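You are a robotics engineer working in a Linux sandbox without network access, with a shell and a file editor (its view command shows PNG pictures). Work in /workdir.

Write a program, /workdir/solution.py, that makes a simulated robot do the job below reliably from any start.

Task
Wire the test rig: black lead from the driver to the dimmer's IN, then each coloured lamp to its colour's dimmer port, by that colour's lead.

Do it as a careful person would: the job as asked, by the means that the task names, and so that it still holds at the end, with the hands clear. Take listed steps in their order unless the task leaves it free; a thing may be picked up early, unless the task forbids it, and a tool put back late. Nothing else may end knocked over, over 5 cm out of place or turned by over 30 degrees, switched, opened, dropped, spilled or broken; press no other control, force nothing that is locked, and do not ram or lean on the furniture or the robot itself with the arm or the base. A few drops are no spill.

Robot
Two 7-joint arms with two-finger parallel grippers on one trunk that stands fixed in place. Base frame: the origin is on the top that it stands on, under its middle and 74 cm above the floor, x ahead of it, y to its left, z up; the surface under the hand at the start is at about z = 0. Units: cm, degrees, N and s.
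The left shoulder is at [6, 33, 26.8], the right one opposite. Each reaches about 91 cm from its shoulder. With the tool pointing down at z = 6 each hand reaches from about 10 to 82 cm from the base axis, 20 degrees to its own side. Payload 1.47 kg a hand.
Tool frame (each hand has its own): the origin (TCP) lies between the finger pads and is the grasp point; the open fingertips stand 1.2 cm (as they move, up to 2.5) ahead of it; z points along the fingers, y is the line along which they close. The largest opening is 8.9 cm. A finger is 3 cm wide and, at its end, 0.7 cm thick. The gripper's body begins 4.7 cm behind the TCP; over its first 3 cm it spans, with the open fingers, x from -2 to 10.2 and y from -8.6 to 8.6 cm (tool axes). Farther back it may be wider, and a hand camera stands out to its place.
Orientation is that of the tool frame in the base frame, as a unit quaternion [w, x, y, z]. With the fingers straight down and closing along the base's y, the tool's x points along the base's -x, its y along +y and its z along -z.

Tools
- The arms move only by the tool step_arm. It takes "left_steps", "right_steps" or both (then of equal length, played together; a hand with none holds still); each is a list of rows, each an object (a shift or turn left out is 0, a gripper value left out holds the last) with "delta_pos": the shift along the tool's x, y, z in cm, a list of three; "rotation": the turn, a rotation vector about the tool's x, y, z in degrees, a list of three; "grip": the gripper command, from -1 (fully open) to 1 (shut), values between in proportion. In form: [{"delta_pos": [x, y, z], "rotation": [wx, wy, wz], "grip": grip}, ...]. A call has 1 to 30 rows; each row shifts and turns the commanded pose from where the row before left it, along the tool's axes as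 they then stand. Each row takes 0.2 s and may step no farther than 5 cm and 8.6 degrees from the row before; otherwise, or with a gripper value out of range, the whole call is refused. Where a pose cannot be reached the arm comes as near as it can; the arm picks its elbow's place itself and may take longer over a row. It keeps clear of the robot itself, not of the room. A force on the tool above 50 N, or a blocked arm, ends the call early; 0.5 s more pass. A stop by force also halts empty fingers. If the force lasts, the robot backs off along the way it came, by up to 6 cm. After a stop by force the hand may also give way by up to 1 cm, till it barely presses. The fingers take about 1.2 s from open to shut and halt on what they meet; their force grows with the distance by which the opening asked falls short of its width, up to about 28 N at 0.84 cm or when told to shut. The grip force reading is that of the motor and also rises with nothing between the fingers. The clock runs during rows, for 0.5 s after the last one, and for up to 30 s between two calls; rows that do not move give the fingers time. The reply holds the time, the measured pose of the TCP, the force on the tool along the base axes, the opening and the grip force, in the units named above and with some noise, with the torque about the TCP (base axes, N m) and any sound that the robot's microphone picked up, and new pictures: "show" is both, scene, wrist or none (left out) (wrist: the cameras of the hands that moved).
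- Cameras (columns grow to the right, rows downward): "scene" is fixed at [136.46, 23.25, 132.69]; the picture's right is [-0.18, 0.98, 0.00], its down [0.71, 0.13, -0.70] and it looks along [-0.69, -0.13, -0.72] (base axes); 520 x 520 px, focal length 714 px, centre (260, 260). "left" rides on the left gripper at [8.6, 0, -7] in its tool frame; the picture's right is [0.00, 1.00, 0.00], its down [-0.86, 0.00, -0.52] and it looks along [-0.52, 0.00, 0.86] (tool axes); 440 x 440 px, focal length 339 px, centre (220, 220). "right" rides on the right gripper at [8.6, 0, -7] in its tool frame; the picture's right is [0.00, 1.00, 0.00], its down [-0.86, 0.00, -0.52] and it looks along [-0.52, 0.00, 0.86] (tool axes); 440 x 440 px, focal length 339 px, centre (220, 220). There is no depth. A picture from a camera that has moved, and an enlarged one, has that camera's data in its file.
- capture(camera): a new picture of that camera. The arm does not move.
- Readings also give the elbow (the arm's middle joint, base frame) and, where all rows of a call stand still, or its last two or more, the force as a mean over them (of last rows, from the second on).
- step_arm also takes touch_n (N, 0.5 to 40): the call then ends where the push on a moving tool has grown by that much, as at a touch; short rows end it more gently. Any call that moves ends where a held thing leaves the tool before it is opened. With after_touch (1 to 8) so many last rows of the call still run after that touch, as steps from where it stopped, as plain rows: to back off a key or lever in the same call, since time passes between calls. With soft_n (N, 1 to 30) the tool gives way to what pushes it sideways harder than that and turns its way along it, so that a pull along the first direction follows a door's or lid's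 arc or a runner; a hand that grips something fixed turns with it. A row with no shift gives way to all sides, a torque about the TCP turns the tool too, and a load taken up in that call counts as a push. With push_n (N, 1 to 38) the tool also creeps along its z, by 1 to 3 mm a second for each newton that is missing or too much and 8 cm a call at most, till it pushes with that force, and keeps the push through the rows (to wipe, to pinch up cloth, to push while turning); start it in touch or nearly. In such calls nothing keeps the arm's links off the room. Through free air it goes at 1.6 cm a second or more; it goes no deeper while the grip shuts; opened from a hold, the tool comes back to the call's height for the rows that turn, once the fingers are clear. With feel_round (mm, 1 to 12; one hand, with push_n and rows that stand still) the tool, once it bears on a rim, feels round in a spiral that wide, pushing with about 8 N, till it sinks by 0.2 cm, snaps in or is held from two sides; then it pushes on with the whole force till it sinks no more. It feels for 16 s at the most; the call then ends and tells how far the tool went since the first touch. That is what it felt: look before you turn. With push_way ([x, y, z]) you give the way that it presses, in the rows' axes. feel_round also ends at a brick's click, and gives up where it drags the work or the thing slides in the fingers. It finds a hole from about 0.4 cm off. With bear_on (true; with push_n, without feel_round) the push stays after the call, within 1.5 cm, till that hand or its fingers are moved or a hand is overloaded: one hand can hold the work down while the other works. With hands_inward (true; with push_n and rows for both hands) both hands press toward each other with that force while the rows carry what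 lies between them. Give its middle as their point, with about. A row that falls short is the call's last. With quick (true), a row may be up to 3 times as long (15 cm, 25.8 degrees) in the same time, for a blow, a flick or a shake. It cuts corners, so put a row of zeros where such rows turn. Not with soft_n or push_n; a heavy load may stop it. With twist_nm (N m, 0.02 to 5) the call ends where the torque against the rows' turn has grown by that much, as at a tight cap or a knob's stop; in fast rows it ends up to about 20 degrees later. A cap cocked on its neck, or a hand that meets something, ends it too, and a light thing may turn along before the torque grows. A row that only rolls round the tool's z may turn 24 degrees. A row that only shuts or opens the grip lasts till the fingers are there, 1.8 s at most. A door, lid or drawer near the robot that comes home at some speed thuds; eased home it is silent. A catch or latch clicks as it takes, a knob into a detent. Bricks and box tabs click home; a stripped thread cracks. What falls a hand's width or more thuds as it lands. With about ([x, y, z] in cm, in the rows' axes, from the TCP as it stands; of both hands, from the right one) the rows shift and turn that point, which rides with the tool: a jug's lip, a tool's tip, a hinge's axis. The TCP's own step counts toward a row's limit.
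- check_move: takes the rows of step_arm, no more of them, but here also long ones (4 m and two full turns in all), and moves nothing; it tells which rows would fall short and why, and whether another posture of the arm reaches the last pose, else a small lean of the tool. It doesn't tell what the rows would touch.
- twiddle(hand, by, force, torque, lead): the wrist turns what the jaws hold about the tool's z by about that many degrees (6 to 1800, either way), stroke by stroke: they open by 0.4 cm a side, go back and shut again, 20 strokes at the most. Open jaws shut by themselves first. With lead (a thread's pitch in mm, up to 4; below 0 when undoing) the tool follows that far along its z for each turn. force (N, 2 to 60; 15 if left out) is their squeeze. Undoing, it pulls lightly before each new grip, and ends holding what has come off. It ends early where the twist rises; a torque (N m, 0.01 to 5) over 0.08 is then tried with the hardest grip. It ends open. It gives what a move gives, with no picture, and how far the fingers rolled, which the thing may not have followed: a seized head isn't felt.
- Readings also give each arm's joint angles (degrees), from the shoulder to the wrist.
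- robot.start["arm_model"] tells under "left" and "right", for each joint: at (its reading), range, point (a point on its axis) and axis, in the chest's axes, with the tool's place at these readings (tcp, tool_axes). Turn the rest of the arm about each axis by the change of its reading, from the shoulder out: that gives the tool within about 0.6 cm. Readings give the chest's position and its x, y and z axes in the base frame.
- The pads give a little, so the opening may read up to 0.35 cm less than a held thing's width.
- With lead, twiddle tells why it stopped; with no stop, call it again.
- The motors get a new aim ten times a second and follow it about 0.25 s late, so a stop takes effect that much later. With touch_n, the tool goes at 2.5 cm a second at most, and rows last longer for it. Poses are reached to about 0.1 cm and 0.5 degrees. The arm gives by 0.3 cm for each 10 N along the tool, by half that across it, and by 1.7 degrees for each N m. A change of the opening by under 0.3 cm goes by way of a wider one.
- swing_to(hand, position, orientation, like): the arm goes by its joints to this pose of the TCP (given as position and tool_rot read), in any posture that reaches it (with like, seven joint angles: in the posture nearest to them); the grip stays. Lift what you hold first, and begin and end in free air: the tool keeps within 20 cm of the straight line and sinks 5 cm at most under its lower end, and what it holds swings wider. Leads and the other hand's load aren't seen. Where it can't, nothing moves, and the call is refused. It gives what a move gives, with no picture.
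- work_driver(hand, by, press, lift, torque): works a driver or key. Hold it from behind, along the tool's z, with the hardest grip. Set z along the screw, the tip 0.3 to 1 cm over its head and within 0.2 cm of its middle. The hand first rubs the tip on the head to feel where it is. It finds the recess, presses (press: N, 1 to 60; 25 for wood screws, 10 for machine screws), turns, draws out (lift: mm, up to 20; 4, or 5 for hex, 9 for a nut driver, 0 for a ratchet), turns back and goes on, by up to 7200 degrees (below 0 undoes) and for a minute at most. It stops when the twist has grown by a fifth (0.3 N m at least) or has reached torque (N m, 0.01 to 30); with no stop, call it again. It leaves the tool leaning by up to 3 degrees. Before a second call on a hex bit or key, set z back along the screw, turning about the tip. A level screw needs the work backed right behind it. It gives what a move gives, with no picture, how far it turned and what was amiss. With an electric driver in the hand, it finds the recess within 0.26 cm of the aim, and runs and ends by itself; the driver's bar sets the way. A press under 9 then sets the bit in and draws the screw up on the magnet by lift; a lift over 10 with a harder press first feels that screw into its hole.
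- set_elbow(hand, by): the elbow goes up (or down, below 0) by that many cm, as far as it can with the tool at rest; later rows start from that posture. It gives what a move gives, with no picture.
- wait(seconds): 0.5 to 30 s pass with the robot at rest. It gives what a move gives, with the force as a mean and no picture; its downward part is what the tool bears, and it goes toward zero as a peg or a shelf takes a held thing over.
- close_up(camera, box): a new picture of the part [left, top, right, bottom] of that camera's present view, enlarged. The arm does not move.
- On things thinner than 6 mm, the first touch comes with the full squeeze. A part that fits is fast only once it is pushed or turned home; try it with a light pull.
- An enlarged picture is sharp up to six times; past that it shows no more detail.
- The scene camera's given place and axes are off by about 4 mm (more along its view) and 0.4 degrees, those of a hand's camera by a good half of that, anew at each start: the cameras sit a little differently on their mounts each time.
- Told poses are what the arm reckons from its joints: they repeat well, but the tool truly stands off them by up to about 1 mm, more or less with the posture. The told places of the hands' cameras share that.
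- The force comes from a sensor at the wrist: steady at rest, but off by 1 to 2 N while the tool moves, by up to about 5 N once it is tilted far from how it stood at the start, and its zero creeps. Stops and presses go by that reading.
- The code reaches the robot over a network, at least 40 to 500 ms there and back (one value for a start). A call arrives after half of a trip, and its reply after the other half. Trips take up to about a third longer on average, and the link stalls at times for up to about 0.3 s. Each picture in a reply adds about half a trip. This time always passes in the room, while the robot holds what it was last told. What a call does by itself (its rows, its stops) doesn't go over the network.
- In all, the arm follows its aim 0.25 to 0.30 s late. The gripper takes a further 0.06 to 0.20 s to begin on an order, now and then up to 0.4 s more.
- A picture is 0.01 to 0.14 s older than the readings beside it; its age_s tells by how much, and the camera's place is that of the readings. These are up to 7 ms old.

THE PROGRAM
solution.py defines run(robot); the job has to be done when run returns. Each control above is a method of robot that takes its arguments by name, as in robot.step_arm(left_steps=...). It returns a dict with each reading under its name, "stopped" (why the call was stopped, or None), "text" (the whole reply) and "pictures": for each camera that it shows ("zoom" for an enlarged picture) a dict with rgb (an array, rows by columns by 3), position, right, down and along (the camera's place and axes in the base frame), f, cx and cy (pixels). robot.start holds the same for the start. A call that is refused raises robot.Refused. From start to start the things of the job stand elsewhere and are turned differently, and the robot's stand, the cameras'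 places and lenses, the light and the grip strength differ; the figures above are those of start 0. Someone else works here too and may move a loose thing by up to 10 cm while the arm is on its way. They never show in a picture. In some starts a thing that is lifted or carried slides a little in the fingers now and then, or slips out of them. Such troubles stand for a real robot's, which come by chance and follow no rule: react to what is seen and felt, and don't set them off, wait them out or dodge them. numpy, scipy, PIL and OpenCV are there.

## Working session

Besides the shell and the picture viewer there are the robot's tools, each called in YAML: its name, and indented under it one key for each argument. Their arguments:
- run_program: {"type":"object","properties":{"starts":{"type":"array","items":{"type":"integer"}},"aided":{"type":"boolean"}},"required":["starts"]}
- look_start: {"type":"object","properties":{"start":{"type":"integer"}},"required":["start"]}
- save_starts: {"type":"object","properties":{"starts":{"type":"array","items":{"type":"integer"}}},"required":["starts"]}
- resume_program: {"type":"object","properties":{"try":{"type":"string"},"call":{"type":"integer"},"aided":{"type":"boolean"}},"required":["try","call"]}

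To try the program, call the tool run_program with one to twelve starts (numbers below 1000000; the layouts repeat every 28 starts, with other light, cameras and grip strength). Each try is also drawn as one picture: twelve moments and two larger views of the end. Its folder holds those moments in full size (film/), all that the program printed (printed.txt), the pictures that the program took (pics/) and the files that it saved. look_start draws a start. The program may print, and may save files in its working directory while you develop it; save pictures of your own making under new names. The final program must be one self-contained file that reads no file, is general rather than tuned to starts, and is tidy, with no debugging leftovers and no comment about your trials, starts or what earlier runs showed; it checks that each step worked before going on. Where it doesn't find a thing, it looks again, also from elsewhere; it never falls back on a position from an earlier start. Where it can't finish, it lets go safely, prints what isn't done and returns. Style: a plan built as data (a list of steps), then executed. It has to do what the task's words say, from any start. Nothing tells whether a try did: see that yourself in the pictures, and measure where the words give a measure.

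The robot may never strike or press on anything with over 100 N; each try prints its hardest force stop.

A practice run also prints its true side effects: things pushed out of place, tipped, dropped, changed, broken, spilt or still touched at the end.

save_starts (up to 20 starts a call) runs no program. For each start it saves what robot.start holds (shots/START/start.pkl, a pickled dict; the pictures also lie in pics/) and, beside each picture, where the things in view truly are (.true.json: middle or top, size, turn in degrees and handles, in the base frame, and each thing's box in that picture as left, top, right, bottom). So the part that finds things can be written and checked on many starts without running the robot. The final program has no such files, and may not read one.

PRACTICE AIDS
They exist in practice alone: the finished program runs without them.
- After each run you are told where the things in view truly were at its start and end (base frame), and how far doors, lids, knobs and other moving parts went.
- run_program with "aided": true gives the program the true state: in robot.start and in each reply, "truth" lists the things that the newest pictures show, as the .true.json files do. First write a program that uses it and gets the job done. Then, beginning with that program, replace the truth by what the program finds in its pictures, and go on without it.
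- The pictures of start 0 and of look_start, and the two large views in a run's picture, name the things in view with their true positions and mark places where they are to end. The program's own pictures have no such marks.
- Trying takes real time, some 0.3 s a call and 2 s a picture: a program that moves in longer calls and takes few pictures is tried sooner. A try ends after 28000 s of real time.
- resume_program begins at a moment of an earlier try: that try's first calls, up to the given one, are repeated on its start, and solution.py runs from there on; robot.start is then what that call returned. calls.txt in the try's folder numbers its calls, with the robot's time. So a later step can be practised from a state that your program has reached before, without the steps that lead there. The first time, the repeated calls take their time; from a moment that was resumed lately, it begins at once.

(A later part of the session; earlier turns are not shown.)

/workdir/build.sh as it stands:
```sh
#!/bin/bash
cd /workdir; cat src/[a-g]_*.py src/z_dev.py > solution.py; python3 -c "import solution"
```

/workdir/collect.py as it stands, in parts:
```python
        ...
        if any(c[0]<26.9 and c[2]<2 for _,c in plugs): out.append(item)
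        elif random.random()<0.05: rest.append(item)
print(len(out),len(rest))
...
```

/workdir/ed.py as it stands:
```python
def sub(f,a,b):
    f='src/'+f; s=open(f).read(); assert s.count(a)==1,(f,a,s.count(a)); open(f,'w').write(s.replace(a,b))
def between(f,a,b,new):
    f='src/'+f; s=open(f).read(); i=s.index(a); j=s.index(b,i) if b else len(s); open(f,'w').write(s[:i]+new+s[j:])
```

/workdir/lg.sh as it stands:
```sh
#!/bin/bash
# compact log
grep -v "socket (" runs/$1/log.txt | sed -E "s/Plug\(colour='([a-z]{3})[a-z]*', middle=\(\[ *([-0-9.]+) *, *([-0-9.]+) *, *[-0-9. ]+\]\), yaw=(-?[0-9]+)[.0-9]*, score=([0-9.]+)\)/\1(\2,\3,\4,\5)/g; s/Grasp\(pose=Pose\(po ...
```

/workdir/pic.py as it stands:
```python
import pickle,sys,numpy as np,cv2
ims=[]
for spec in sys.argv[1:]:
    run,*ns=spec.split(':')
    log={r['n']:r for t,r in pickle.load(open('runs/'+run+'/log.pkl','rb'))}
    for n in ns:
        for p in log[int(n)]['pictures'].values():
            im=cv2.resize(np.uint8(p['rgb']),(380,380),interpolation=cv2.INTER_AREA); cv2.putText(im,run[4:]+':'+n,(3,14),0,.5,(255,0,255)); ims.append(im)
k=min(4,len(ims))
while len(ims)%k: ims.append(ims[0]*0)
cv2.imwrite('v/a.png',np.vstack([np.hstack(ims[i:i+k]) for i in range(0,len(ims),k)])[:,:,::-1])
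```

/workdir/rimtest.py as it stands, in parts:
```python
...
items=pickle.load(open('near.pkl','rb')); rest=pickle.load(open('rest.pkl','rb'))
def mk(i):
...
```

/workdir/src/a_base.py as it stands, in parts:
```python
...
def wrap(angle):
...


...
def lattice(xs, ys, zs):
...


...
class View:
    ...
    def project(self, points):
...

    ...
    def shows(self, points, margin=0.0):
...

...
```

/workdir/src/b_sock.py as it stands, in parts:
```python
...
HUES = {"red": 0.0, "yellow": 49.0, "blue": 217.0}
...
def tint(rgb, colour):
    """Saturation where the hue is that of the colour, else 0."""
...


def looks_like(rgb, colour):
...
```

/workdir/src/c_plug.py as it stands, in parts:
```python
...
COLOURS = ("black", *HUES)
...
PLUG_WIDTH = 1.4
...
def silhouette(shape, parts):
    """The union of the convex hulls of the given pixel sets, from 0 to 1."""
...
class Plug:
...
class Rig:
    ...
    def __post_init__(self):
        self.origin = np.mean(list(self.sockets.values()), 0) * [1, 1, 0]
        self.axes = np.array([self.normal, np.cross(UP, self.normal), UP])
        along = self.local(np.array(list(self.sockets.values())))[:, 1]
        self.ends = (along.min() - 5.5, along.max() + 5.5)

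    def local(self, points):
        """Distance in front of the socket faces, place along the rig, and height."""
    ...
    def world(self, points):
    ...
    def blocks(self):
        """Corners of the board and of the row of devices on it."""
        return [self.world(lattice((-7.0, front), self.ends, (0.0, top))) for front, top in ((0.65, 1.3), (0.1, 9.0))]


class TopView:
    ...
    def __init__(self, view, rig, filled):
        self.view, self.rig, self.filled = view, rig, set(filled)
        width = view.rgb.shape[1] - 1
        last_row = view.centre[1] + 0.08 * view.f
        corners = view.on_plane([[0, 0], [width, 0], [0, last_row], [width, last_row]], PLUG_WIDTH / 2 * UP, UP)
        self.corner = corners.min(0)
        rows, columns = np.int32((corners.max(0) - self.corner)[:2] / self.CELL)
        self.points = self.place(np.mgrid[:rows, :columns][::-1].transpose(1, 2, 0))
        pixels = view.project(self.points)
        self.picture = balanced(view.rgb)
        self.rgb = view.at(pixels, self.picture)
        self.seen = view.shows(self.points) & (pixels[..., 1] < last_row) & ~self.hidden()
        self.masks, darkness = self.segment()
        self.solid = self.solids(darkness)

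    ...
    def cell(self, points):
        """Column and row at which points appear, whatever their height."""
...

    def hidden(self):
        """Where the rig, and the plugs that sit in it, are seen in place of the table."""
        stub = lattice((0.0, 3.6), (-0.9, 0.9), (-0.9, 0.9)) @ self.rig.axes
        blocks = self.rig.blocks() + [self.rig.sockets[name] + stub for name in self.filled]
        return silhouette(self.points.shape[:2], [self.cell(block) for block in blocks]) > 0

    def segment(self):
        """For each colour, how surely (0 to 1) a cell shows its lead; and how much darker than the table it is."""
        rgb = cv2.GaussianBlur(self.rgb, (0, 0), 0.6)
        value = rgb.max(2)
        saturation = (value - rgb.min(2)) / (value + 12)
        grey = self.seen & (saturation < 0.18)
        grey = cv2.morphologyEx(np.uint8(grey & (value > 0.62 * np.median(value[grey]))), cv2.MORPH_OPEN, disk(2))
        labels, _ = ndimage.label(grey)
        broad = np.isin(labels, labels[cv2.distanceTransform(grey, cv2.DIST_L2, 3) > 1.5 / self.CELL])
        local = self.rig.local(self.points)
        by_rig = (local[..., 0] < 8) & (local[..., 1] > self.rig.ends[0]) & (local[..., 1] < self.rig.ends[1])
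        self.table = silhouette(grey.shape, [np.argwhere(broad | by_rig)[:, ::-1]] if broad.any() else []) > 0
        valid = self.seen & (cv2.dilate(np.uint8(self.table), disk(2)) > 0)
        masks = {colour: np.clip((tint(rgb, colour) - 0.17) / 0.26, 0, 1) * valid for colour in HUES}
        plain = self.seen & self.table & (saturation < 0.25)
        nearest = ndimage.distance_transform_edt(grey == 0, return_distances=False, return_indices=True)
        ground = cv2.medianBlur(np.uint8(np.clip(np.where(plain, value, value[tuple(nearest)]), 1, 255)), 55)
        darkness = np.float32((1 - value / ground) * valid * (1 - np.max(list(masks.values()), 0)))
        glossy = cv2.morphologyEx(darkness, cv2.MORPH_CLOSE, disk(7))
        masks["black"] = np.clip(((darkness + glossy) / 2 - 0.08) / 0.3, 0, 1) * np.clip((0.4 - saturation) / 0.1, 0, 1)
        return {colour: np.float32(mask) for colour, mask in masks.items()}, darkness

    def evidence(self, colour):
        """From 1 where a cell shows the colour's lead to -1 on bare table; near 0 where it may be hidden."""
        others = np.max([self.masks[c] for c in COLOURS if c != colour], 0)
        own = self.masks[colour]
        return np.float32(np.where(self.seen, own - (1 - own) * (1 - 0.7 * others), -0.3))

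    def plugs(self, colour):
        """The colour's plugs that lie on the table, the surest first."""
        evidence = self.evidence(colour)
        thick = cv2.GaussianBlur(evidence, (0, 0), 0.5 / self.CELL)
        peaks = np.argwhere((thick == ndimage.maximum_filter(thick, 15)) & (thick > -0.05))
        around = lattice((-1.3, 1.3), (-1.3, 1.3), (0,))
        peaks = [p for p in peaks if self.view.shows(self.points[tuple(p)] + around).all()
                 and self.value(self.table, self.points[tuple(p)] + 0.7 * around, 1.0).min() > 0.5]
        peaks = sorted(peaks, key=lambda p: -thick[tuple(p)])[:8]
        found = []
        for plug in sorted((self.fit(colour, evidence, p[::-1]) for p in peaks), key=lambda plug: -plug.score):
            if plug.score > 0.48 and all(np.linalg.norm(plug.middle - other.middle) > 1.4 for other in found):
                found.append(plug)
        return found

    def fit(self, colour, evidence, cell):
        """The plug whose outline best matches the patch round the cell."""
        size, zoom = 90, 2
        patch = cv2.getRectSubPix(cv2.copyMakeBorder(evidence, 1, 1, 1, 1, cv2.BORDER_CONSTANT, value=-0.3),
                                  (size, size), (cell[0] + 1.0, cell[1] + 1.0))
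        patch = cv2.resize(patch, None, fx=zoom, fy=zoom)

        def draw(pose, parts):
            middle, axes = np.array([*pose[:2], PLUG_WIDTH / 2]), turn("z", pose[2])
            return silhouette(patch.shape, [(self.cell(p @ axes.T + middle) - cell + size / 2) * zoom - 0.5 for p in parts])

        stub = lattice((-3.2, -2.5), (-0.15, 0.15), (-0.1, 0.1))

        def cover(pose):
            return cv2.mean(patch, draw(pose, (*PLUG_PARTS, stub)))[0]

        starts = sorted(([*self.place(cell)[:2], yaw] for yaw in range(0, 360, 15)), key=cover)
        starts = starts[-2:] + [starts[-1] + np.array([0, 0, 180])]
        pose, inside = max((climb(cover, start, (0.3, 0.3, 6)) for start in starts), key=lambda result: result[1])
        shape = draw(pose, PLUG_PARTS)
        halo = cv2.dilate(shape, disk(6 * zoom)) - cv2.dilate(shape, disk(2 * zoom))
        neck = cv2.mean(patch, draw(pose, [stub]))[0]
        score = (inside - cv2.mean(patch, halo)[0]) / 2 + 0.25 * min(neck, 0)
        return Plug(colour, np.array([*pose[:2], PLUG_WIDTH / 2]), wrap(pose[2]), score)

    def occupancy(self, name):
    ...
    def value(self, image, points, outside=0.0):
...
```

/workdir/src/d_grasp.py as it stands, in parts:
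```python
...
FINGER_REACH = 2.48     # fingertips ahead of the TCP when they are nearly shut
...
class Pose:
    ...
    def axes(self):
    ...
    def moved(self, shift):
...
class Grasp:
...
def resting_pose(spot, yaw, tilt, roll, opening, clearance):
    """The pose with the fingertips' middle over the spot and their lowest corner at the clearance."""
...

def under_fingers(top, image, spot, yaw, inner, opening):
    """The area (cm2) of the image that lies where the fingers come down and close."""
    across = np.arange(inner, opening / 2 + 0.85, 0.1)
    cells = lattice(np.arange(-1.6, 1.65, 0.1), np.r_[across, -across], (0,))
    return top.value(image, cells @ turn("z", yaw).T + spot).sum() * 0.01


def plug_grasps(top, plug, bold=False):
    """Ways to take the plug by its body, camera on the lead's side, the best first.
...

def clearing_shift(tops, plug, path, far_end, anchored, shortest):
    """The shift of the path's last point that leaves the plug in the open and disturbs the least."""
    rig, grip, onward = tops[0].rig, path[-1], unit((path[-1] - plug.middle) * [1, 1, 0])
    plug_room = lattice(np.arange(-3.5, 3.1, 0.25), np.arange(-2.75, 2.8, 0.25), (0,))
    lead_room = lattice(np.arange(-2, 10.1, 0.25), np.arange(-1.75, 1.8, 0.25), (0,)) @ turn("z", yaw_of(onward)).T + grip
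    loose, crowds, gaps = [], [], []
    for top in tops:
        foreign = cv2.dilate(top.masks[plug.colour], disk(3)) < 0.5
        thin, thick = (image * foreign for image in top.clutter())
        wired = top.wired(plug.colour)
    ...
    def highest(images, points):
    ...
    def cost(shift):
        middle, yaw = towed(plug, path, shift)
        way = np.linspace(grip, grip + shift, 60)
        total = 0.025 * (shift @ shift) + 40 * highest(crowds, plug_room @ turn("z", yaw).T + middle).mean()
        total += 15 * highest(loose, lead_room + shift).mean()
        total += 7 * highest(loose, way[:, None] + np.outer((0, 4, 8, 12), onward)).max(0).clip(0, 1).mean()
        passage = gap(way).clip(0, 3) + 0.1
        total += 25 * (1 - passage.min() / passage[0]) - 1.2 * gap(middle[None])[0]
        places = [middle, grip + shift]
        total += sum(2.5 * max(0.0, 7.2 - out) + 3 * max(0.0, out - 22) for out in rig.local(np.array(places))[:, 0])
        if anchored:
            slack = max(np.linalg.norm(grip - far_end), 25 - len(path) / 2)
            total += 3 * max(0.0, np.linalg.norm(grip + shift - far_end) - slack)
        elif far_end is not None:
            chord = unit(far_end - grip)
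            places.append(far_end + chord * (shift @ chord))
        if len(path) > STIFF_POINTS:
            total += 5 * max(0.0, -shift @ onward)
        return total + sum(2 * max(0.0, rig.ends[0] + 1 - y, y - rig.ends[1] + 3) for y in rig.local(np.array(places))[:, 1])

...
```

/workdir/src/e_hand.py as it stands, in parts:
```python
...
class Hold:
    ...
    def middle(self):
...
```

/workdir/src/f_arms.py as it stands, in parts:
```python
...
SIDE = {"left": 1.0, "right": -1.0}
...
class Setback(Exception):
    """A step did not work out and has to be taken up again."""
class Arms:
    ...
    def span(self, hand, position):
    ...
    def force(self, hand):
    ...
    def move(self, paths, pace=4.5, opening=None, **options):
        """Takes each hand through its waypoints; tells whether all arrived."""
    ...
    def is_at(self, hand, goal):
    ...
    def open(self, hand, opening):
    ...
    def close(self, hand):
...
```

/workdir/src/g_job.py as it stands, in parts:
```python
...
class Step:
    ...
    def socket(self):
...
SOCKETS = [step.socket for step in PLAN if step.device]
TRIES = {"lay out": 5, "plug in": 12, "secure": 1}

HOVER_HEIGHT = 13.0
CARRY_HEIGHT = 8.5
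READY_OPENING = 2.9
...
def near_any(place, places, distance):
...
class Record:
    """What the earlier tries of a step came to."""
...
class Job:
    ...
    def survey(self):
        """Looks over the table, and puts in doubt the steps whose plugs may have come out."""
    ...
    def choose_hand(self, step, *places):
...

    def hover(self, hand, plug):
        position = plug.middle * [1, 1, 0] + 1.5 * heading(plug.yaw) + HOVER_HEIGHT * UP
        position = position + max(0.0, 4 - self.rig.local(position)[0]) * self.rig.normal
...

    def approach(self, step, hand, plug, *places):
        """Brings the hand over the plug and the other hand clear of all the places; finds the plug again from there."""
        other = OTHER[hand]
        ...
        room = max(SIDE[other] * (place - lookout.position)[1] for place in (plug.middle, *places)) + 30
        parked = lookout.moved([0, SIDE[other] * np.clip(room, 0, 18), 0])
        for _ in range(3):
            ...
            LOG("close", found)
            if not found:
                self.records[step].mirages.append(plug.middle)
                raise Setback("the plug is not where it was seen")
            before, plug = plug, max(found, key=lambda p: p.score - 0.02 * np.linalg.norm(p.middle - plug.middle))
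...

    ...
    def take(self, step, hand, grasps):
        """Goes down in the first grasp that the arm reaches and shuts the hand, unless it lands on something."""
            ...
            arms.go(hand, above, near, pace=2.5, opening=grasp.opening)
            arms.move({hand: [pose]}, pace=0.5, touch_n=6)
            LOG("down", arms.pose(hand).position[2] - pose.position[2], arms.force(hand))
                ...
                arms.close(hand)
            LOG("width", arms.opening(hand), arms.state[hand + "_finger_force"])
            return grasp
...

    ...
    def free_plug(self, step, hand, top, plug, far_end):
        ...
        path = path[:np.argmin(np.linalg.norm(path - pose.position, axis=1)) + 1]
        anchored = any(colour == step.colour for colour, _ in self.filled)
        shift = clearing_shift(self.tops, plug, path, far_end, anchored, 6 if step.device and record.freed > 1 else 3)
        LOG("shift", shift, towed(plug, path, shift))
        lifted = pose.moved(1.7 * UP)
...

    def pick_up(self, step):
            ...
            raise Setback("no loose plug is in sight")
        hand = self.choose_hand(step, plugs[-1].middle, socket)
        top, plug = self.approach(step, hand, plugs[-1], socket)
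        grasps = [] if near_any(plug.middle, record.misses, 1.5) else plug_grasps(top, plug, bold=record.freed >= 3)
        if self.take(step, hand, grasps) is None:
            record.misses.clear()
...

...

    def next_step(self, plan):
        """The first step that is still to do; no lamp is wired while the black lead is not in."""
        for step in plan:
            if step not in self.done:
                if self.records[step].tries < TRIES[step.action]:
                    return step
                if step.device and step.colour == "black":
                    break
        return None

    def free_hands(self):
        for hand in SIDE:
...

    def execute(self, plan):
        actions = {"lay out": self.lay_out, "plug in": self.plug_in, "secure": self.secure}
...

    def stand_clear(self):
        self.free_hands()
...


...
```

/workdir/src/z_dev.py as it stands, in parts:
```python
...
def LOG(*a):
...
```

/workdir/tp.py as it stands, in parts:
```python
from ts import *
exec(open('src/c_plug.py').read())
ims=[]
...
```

```bash
cd /workdir && cat > rim2.py <<'E'
from rimtest import *
ims=[]
for i in items:
    if i['run']=='019_start20035' and 32<=i['n']<=42:
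        top=mk(i); pl=top.plugs('yellow')
        print(i['n'],[(p.middle.round(1),round(p.score,2)) for p in pl])
        if any(p.middle[1]>45 for p in pl):
            h=400; f=h/top.rgb.shape[0]
            ims=[cv2.resize(np.uint8(top.view.rgb),(h,h)),cv2.resize(np.uint8(np.dstack([top.masks['yellow'],top.table*.5,top.seen*.5])*255),None,fx=f,fy=f)[:h]]
cv2.imwrite('v/a.png',np.hstack(ims)[:,:,::-1])
E
python3 rim2.py
```

```text
32 [(array([25.9, 19.6,  0.7]), 0.57)]
33 [(array([ 40.5, -29.8,   0.7]), 0.88)]
35 [(array([25.9, 19.4,  0.7]), 0.59), (array([43.2, 49. ,  0.7]), 0.54)]
36 [(array([25.9, 19.3,  0.7]), 0.55)]
38 [(array([25.9, 19.5,  0.7]), 0.6)]
39 [(array([ 40.3, -29.3,   0.7]), 0.61)]
41 []
42 [(array([ 40.6, -29.8,   0.7]), 0.85)]
```

View /workdir/v/a.png

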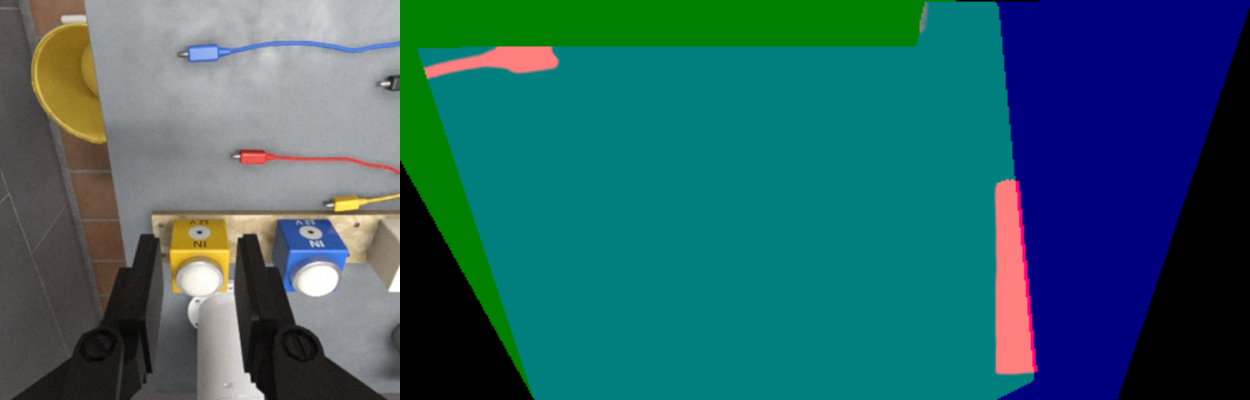

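```bash
cd /workdir && cp -r src src_019 && cat > score.py <<'E'
import sys
from rimtest import *
from multiprocessing import Pool
def one(k):
    i=(items+rest)[k]; top=mk(i); res=[]
    cols=COLOURS if k>=len(items) else {c for c,x in i['plugs'] if x[0]<26.9 and x[2]<2}
    for c in cols:
        pl=top.plugs(c)
        true=[np.array(x) for cc,x in i['plugs'] if cc==c and x[2]<2]
        for x in true:
            if not top.view.shows(x+lattice((-3,3),(-3,3),(0,))).all() or top.view.project(x)[1]>top.view.centre[1]+0.04*top.view.f: continue
            m=[p for p in pl if np.linalg.norm((p.middle-x)[:2])<1.5]
            res.append(('T',i['run'],i['n'],i['who'],c,x[0],m[0].score if m else 0,(m[0].middle-x)[:2] if m else None))
        for p in pl:
            if all(np.linalg.norm((p.middle-x)[:2])>=1.5 for x in true): res.append(('F',i['run'],i['n'],i['who'],c,p.middle.round(1),round(p.score,2)))
    return res
if __name__=='__main__':
    ks=[k for k in range(len(items)) if items[k]['run']!='019_start20035' or items[k]['n']<170]+list(range(len(items),len(items)+len(rest)))
    res=sum(Pool(2).map(one,ks),[])
    for name,f in (('flush',lambda x:x<25.6),('near',lambda x:25.6<=x<27),('free',lambda x:x>=27)):
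        for hov in (0,1):
            t=[r for r in res if r[0]=='T' and f(r[5]) and (r[3]=='approach')==hov]
            e=np.array([r[7] for r in t if r[7] is not None])
            if t: print(name,hov,len(t),'scores',np.percentile([r[6] for r in t],[0,10,50,90]).round(2),'err',e.mean(0).round(2),np.abs(e).max(0).round(2))
    for r in res:
        if r[0]=='F': print(r[1:])
E
python3 score.py
python3 - <<'E'
from ed import *
sub('c_plug.py','''        return [self.world(lattice((-7.0, front), self.ends, (0.0, top))) for front, top in ((0.65, 1.3), (0.1, 9.0))]''',
'''        return [self.world(lattice((-7.0, front), self.ends, heights)) for front, heights in ((0.65, (0, 1.3)), (0.2, (1, 9)))]''')
sub('c_plug.py','''        self.seen = view.shows(self.points) & (pixels[..., 1] < last_row) & ~self.hidden()
''','''        board, devices = self.covered()
        clear = view.shows(self.points) & (pixels[..., 1] < last_row) & ~devices
        self.seen, self.board = clear & ~board, clear & board
''')
between('c_plug.py','    def hidden(self):','    def segment(self):','''    def covered(self):
        """Where the board is seen in place of the table, and where the devices and the plugs that sit in them are."""
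        stub = lattice((0.0, 3.6), (-0.9, 0.9), (-0.9, 0.9)) @ self.rig.axes
        blocks = [self.cell(b) for b in self.rig.blocks() + [self.rig.sockets[name] + stub for name in self.filled]]
        return [silhouette(self.points.shape[:2], parts) > 0 for parts in (blocks[:1], blocks[1:])]

''')
sub('c_plug.py','''        return np.float32(np.where(self.seen, own - (1 - own) * (1 - 0.7 * others), -0.3))
''','''        on_table = own - (1 - own) * (1 - 0.7 * others)
        before_board = np.clip((tint(self.rgb, colour) - 0.4) / 0.1, -1, 1) if colour in HUES else -0.3
        return np.float32(np.select([self.seen & self.table, self.seen, self.board], [on_table, 0.2, before_board], -0.3))
''')
E
./build.sh; echo; python3 score.py
```

```text
flush 0 11 scores [0.73 0.74 0.75 0.77] err [-0.    0.01] [0.08 0.1 ]
flush 1 3 scores [0.77 0.78 0.8  0.81] err [-0.03 -0.03] [0.05 0.06]
near 0 9 scores [0.64 0.65 0.77 0.9 ] err [0.22 0.15] [0.97 0.34]
near 1 6 scores [0.58 0.67 0.85 0.89] err [0.06 0.05] [0.28 0.14]
free 0 171 scores [0.   0.74 0.85 0.89] err [-0.1   0.02] [0.78 0.72]
free 1 38 scores [0.75 0.81 0.87 0.89] err [-0.02  0.03] [0.24 0.18]
('019_start20035', 35, 'loose_plugs', 'yellow', array([43.4, 48.9,  0.7]), 0.52)
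('019_start20035', 153, 'loose_plugs', 'yellow', array([43.4, 48.9,  0.7]), 0.52)
('014_start43', 110, 'approach', 'black', array([39.7, -5.7,  0.7]), 0.48)
('015_start65', 26, 'loose_plugs', 'black', array([ 28.9, -44.3,   0.7]), 0.52)
('015_start65', 216, 'loose_plugs', 'black', array([ 28.9, -44.3,   0.7]), 0.51)
('017_start100', 336, 'approach', 'black', array([35.9, -3.4,  0.7]), 0.53)
('017_start100', 336, 'approach', 'red', array([35.7, -4.9,  0.7]), 0.54)
('018_start1024', 207, 'survey', 'black', array([36.9, -1.5,  0.7]), 0.58)
('019_start20024', 217, 'survey', 'black', array([37.3, -2.9,  0.7]), 0.51)/workdir/score.py:24: RuntimeWarning: Mean of empty slice.
  if t: print(name,hov,len(t),'scores',np.percentile([r[6] for r in t],[0,10,50,90]).round(2),'err',e.mean(0).round(2),np.abs(e).max(0).round(2))
numpy/_core/_methods.py:144: RuntimeWarning: invalid value encountered in scalar divide
  ret = ret.dtype.type(ret / rcount)
Traceback (most recent call last):
  File "/workdir/score.py", line 24, in <module>
    if t: print(name,hov,len(t),'scores',np.percentile([r[6] for r in t],[0,10,50,90]).round(2),'err',e.mean(0).round(2),np.abs(e).max(0).round(2))
                                                                                                                         ~~~~~~~~~~~~~^^^
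ValueError: zero-size array to reduction operation maximum which has no identity
```

```bash
cd /workdir && python3 - <<'E'
from ed import *
sub('c_plug.py','''        before_board = np.clip((tint(self.rgb, colour) - 0.4) / 0.1, -1, 1) if colour in HUES else -0.3
        return np.float32(np.select([self.seen & self.table, self.seen, self.board], [on_table, 0.2, before_board], -0.3))
''','''        beside_it = np.clip((tint(self.rgb, colour) - 0.4) / 0.1, -1, 1) if colour in HUES else 0.2 - 0.5 * self.board
        return np.float32(np.select([self.seen & self.table, self.seen | self.board], [on_table, beside_it], -0.3))
''')
s=open('score.py').read()
s+='''    for r in res:
        if r[0]=='T' and (r[6]<0.66 or np.abs(r[7]).max()>0.6): print(r[1:6],round(r[6],2),r[7] if r[7] is None else r[7].round(2))
'''
open('score.py','w').write(s)
E
./build.sh; python3 score.py
```

```text
flush 0 11 scores [0.73 0.74 0.75 0.77] err [-0.    0.01] [0.08 0.1 ]
flush 1 3 scores [0.77 0.78 0.8  0.81] err [-0.03 -0.03] [0.05 0.06]
near 0 9 scores [0.64 0.65 0.77 0.9 ] err [0.22 0.15] [0.97 0.34]
near 1 6 scores [0.58 0.67 0.85 0.89] err [0.06 0.05] [0.28 0.14]
free 0 171 scores [0.   0.74 0.85 0.89] err [-0.1   0.02] [0.78 0.72]
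free 1 38 scores [0.75 0.81 0.87 0.89] err [-0.02  0.03] [0.24 0.18]
('014_start43', 110, 'approach', 'black', array([39.7, -5.7,  0.7]), 0.48)
('015_start65', 26, 'loose_plugs', 'black', array([ 28.9, -44.3,   0.7]), 0.52)
('015_start65', 216, 'loose_plugs', 'black', array([ 28.9, -44.3,   0.7]), 0.51)
('017_start100', 336, 'approach', 'black', array([35.9, -3.4,  0.7]), 0.53)
('017_start100', 336, 'approach', 'red', array([35.7, -4.9,  0.7]), 0.54)
('018_start1024', 207, 'survey', 'black', array([36.9, -1.5,  0.7]), 0.58)
('019_start20024', 217, 'survey', 'black', array([37.3, -2.9,  0.7]), 0.51)
('018_start1010', 137, 'survey', 'black', 26.7) 0.65 [0.8  0.34]
('018_start1010', 148, 'survey', 'black', 26.7) 0.64 [0.97 0.3 ]
('018_start1010', 158, 'approach', 'black', 26.7) 0.58 [0.11 0.14]
('019_start20035', 39, 'loose_plugs', 'yellow', 40.7) 0.61 [-0.43  0.6 ]
('019_start20035', 63, 'loose_plugs', 'yellow', 40.6) 0.61 [-0.38  0.6 ]
('019_start20035', 141, 'loose_plugs', 'yellow', 40.6) 0.54 [-0.48  0.67]
('019_start20035', 157, 'loose_plugs', 'yellow', 40.6) 0.56 [-0.45  0.65]
('014_start34', 164, 'survey', 'red', 27.2) 0.73 [-0.78  0.72]
('015_start62', 242, 'survey', 'blue', 49.0) 0 None
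('018_start1007', 110, 'survey', 'red', 31.1) 0.6 [-0.18 -0.07]
('018_start1008', 159, 'survey', 'red', 31.8) 0.63 [ 0.06 -0.11]
('018_start1008', 159, 'survey', 'blue', 47.4) 0.52 [ 0.01 -0.23]
```

```bash
cd /workdir && ./lg.sh 018_start1010 | grep -E "^\[(13[7-9]|14[0-9]|15[0-9]) " | head; ./lg.sh 015_start62 | grep -E "^\[(24[0-9]|25[0-9]) " | head -5; python3 pic.py 018_start1010:148:158 015_start62:242 019_start20035:141
```

```text
[137 p41 t213] OCCUPANCY plug in the black lead at the dimmer 0.41
[137 p41 t213] STEP plug in the black lead at the driver
[141 p41 t223] push None [17.1 -7.7 0.3] []
[143 p41 t225] pull 3.21 0.07 0
[148 p43 t230] OCCUPANCY plug in the black lead at the driver 0.91
[148 p43 t230] STEP plug in the black lead at the dimmer
[151 p43 t237] SETBACK the plug is out of its socket
[156 p45 t242] OCCUPANCY plug in the black lead at the driver 0.91
[156 p45 t242] STEP plug in the black lead at the dimmer
[156 p45 t242] survey [bla(27.09,-0.7,-160,0.76)]
[242 p70 t384] OCCUPANCY plug in the black lead at the driver 0.91
[242 p70 t384] STEP plug in the blue lead at the lamp
[251 p76 t393] survey [blu(45.29,28.33,93,0.80)]
[253 p77 t397] close [blu(45.24,28.32,92,0.86)]
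[254 p77 t397] grasp left [45.28, 27.49, 2.75]), y-87.75, t5.0, r0), o2.9, width=1.4, c0.0)
```

View /workdir/v/a.png

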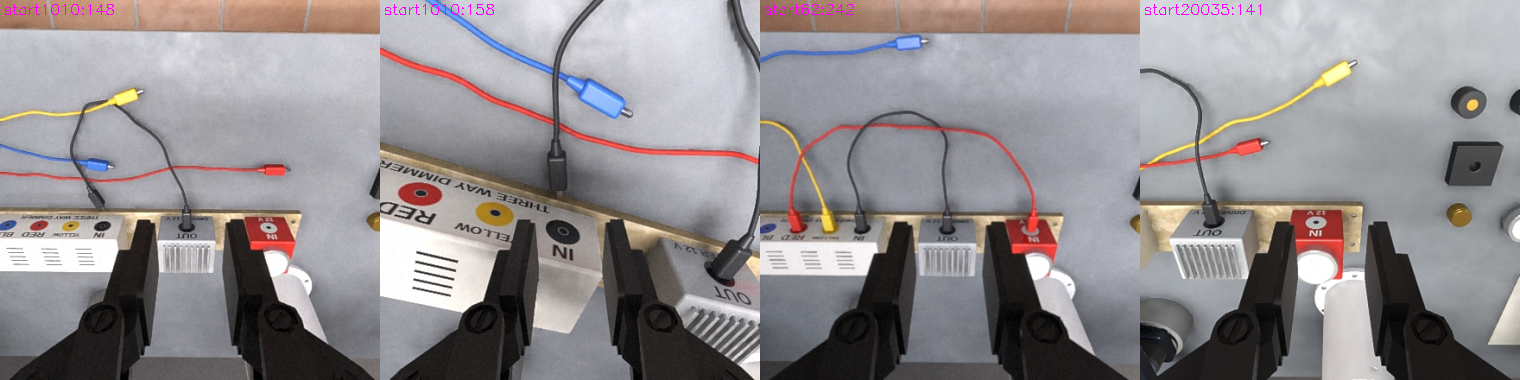

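```bash
cd /workdir && python3 - <<'E'
from ed import *
between('c_plug.py','        beside_it = np.clip','    def plugs(self, colour):','''        if colour in HUES:
            beside_it = np.clip((tint(self.rgb, colour) - 0.4) / 0.1, -1, 1)
        else:
            beside_it = np.where(self.board, -0.3, 2.0 * looks_like(self.rgb, colour) - 1)
        return np.float32(np.select([self.seen & self.table, self.seen | self.board], [on_table, beside_it], -0.3))

''')
sub('c_plug.py','''                 and self.value(self.table, self.points[tuple(p)] + 0.7 * around, 1.0).min() > 0.5]''','''                 and self.value(self.table, self.points[tuple(p)] + 0.3 * around, 1.0).min() > 0.5]''')
E
sed -i 's/random.random()<0.05/random.random()<(0.5 if t=="loose_plugs" else 0.06)/' collect.py; python3 collect.py | head -1; ./build.sh; python3 score.py
```

```text
186 144
flush 0 11 scores [0.73 0.74 0.75 0.77] err [-0.    0.01] [0.08 0.1 ]
flush 1 3 scores [0.77 0.78 0.8  0.81] err [-0.03 -0.03] [0.05 0.06]
near 0 9 scores [0.64 0.65 0.77 0.9 ] err [0.22 0.15] [0.97 0.34]
near 1 6 scores [0.58 0.67 0.85 0.89] err [0.06 0.05] [0.28 0.14]
free 0 208 scores [0.52 0.73 0.85 0.89] err [-0.09  0.02] [0.78 0.72]
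free 1 45 scores [0.75 0.81 0.87 0.89] err [-0.01  0.03] [0.24 0.24]
('014_start34', 305, 'survey', 'black', array([ 40.1, -11.2,   0.7]), 0.5)
('014_start43', 110, 'approach', 'black', array([39.7, -5.7,  0.7]), 0.48)
('015_start62', 248, 'loose_plugs', 'black', array([ 26.2, -44.3,   0.7]), 0.64)
('015_start62', 248, 'loose_plugs', 'black', array([ 29. , -44.3,   0.7]), 0.51)
('015_start62', 248, 'loose_plugs', 'black', array([ 32.5, -47.9,   0.7]), 0.48)
('015_start65', 26, 'loose_plugs', 'black', array([ 28.9, -44.3,   0.7]), 0.52)
('015_start65', 216, 'loose_plugs', 'black', array([ 28.9, -44.3,   0.7]), 0.51)
('017_start100', 336, 'approach', 'black', array([35.9, -3.4,  0.7]), 0.53)
('017_start100', 336, 'approach', 'red', array([35.7, -4.9,  0.7]), 0.54)
('017_start93', 187, 'survey', 'black', array([40.2, -9.5,  0.7]), 0.51)
('018_start1005', 178, 'loose_plugs', 'black', array([ 29.1, -44.1,   0.7]), 0.5)
('018_start1005', 178, 'loose_plugs', 'black', array([ 32.5, -47.7,   0.7]), 0.5)
('018_start1008', 223, 'loose_plugs', 'black', array([ 29.2, -39.4,   0.7]), 0.51)
('018_start1008', 223, 'loose_plugs', 'black', array([ 32.6, -42.9,   0.7]), 0.49)
('018_start1008', 223, 'loose_plugs', 'yellow', array([ 23.3, -41.6,   0.7]), 0.49)
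('018_start1024', 207, 'survey', 'black', array([36.9, -1.5,  0.7]), 0.58)
('019_start20024', 217, 'survey', 'black', array([37.3, -2.9,  0.7]), 0.51)
('019_start20040', 204, 'survey', 'black', array([37.5, -0.9,  0.7]), 0.52)
('019_start20040', 204, 'survey', 'black', array([37.4, -2.9,  0.7]), 0.49)
('018_start1010', 137, 'survey', 'black', 26.7) 0.65 [0.8  0.34]
('018_start1010', 148, 'survey', 'black', 26.7) 0.64 [0.97 0.3 ]
('018_start1010', 158, 'approach', 'black', 26.7) 0.58 [0.11 0.14]
('019_start20035', 39, 'loose_plugs', 'yellow', 40.7) 0.61 [-0.43  0.6 ]
('019_start20035', 63, 'loose_plugs', 'yellow', 40.6) 0.61 [-0.38  0.6 ]
('019_start20035', 141, 'loose_plugs', 'yellow', 40.6) 0.54 [-0.48  0.67]
('019_start20035', 157, 'loose_plugs', 'yellow', 40.6) 0.56 [-0.45  0.65]
('014_start34', 164, 'survey', 'red', 27.2) 0.73 [-0.78  0.72]
('017_start100', 86, 'free_plug', 'blue', 43.5) 0.62 [ 0.08 -0.08]
('018_start1005', 174, 'loose_plugs', 'blue', 36.8) 0.53 [ 0.08 -0.24]
('018_start1007', 110, 'survey', 'red', 31.1) 0.6 [-0.18 -0.07]
('018_start1008', 159, 'survey', 'red', 31.8) 0.63 [ 0.06 -0.11]
('018_start1008', 159, 'survey', 'blue', 47.4) 0.52 [ 0.01 -0.23]
('019_start20039', 181, 'loose_plugs', 'red', 32.6) 0.62 [-0.2   0.08]
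```

```bash
cd /workdir && ./lg.sh 019_start20024 | grep -B3 -A3 "STOP" | head -30; python3 - <<'E'
import pickle
log=pickle.load(open('/workdir/runs/019_start20024/log.pkl','rb'))
for t,r in log:
    if r.get('stopped') and 'feel_round' not in r['kw']:
        print(r['n'],t,r['stopped'][:200]); print({k:v for k,v in r['kw'].items()})
E
```

```text
[20 p11 t30] survey [yel(27.,39.87,91,0.87), yel(27.03,-11.84,-91,0.86)]
[22 p12 t34] close [yel(27.2,-11.95,-88,0.86)]
[23 p12 t34] grasp right [26.98, -7.45, 2.52]), y90.11, t0.0, r0.0), o2.00, width=0.4, c1.33)
[25 p12 t39] STOP (right hand): the force on the tool passed its limit at 50 N (the readings are from after the
[25 p12 t39] down 0.20 [0.3 0.3 0. ]
[26 p12 t40] width 0.31 27.4
[26 p12 t40] shift [8. 0. 0.] (([ 35.2 , -11.95, 0.7 ]), -88.5)
25 take stopped in row 5 (right hand): the force on the tool passed its limit at 50 N (the readings are from after the stop); the commanded pose is now the measured one
{'right_steps': [{'delta_pos': [-0.004461933376451145, 0.014860325133342822, 0.40596410896032903], 'rotation': [-0.01612267819790506, -0.04865279749427548, -0.022389797403543726]}, {'delta_pos': [-0.004122989404221477, 0.014744410844813281, 0.4059719192058619], 'rotation': [-0.016141673591849384, -0.048646481239278797, -0.02237611389064782]}, {'delta_pos': [-0.0037840348840227408, 0.014628493206309292, 0.4059794134472686], 'rotation': [-0.016160657376222992, -0.04864016498251315, -0.022362412475418446]}, {'delta_pos': [-0.0034450701353324017, 0.014512572227439138, 0.40598659166970585], 'rotation': [-0.01617962953280465, -0.04863384872448398, -0.02234869316765825]}, {'delta_pos': [-0.0031060954776548984, 0.014396647917812573, 0.40599345385867136], 'rotation': [-0.016198590043381113, -0.048627532465696746, -0.022334955977246187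]}], 'touch_n': 6}
```

```bash
cd /workdir && python3 - <<'E'
from ed import *
sub('c_plug.py','''        score = (inside - cv2.mean(patch, halo)[0]) / 2 + 0.25 * min(neck, 0)
        return Plug(colour, np.array([*pose[:2], PLUG_WIDTH / 2]), wrap(pose[2]), score)
''','''        middle = np.array([*pose[:2], PLUG_WIDTH / 2])
        beyond_rig = np.max((self.rig.local(middle)[1] - self.rig.ends) * [-1, 1])
        score = (inside - cv2.mean(patch, halo)[0]) / 2 + 0.25 * min(neck, 0) - 0.03 * np.clip(beyond_rig - 2, 0, 7)
        return Plug(colour, middle, wrap(pose[2]), score)
''')
sub('c_plug.py','self.ends = (along.min() - 5.5, along.max() + 5.5)','self.ends = np.array([along.min() - 5.5, along.max() + 5.5])')

sub('d_grasp.py','''def under_fingers(''','''def sunk_pose(rig, grasp):
    """The grasp's pose once the fingers are nearly shut; a hand that leans far rakes outward till it can right itself."""
    pose, roll = grasp.pose, np.clip(grasp.pose.roll, -14, 14)
    tips = pose.position + FINGER_REACH * pose.axes[:, 2] + 0.18 * abs(pose.roll - roll) * rig.normal
    if roll != pose.roll:
        return resting_pose(tips, pose.yaw, pose.tilt, roll, grasp.width + 0.2, 0.06)
    return pose.moved((grasp.opening - grasp.width - 0.2) / 2 * abs(np.tan(np.radians(roll))) * pose.axes[:, 2])


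def under_fingers(''')
sub('d_grasp.py','''def clearing_shift(tops, plug, path, far_end, anchored, shortest):
    """The shift of the path's last point that leaves the plug in the open and disturbs the least."""''',
'''def clearing_shift(tops, plug, path, far_end, shortest, overreach):
    """The shift of the path's last point that leaves the plug in the open and in reach, and disturbs the least."""
    anchored = any(colour == plug.colour for colour, _ in tops[0].filled)''')
sub('d_grasp.py','''        total += 15 * highest(loose, lead_room + shift).mean()
''','''        total += 15 * highest(loose, lead_room + shift).mean() + 3 * overreach(grip + shift, middle)
''')

sub('g_job.py','''HOVER_HEIGHT = 13.0
''','''REACH = 61.0    # from the shoulder, as seen from above
HOVER_HEIGHT = 13.0
''')
sub('g_job.py','''TRIES = {"lay out": 5, "plug in": 12, "secure": 1}
''','''TRIES = {"lay out": 5, "plug in": 9, "secure": 1}
ROUNDS = 3
''')
sub('g_job.py','''    def hover(self, hand, plug):''','''    def overreach(self, step, place):
        """By how much no one hand can reach both the place and the step's socket."""
        places = [place, self.rig.sockets.get(step.socket, place)]
        return max(0.0, min(max(self.arms.span(hand, p) for p in places) for hand in SIDE) - REACH)

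    def hover(self, hand, plug):''')
sub('g_job.py','''        parked = lookout.moved([0, SIDE[other] * np.clip(room, 0, 18), 0])''','''        parked = lookout.moved([0, SIDE[other] * np.clip(room, 0, 55 - abs(lookout.position[1])), 0])''')
sub('g_job.py','''            if not found:
                self.records[step].mirages.append(plug.middle)
''','''            if not found and not self.arms.is_at(hand, self.hover(hand, plug)):
                self.records[step].short_arm = hand
                raise Setback("the plug is out of reach")
            if not found:
                self.records[step].mirages.append(plug.middle)
''')
between('g_job.py','''            arms.move({hand: [pose]}, pace=0.5, touch_n=6)''','''            LOG("width"''','''            easing = [pose.moved(-back * pose.axes[:, 2]) for back in (0.6, 0.4, 0.27, 0.17, 0.08, 0.0)]
            arms.move({hand: easing}, pace=0.5, touch_n=6)
            LOG("down", arms.pose(hand).position[2] - pose.position[2], arms.force(hand))
            if arms.pose(hand).position[2] < pose.position[2] + 0.4:
                sunk = sunk_pose(self.rig, grasp)
                if np.linalg.norm(sunk.position - pose.position) > 0.06:
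                    arms.open(hand, grasp.width + 0.2)
                    arms.move({hand: [sunk]}, pace=0.3, touch_n=6)
                arms.close(hand)
''')
between('g_job.py','''        anchored = any(colour == step.colour''','''        LOG("shift"''','''        shift = clearing_shift(self.tops, plug, path, far_end, 6 if step.device and record.freed > 1 else 3,
                               lambda grip, middle: max(arms.span(hand, grip) - REACH, self.overreach(step, middle)))
''')
between('g_job.py','''        hand = self.choose_hand(step, plugs[-1].middle, socket)''','''        if self.take(step, hand, grasps) is None:''','''        too_far = self.overreach(step, plugs[-1].middle) > 3
        places = [plugs[-1].middle] if too_far else [plugs[-1].middle, socket]
        hand = self.choose_hand(step, *places)
        top, plug = self.approach(step, hand, plugs[-1], *places)
        grasps = [] if too_far or near_any(plug.middle, record.misses, 1.5) else plug_grasps(top, plug, record.freed >= 3)
''')
between('g_job.py','''    def next_step(self, plan):''','''    def free_hands(self):''','''    def next_step(self, plan):
        """The first step that is still to do and has tries left; no lamp is wired while the black lead is not in."""
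        left = [step for step in plan if step not in self.done]
        if any(step.device and step.colour == "black" for step in left):
            left = [step for step in left if step.action == "lay out" or step.device and step.colour == "black"]
        return next((step for step in left if self.records[step].tries < TRIES[step.action]), None)

''')
between('g_job.py','''    def execute(self, plan):''','''    def stand_clear(self):''','''    def attempt(self, step):
        actions = {"lay out": self.lay_out, "plug in": self.plug_in, "secure": self.secure}
        self.records[step].tries += 1
        try:
            LOG("STEP", step)
            actions[step.action](step)
            self.done.add(step)
        except (Setback, self.robot.Refused) as setback:
            LOG("SETBACK", setback)
            self.records[step].reason = str(setback)
            self.free_hands()

    def execute(self, plan):
        """Works through the plan; steps that had to be passed over get another turn when the rest is done."""
        self.survey()
        for _ in range(ROUNDS):
            while step := self.next_step(plan):
                self.attempt(step)
                self.survey()
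            self.done = {step for step in self.done if step.action != "secure"}
            for step in plan:
                if step not in self.done and step.action != "lay out":
                    self.records[step] = Record(reason=self.records[step].reason)

''')
E
./build.sh; sed -i 's/clearing_shift(\(.*\), *anchored/clearing_shift(\1/' tshift.py; grep -n "clearing_shift" tshift.py
```

```text
26:            new=clearing_shift(tops,plug,path,far,bool(anch),3)
```

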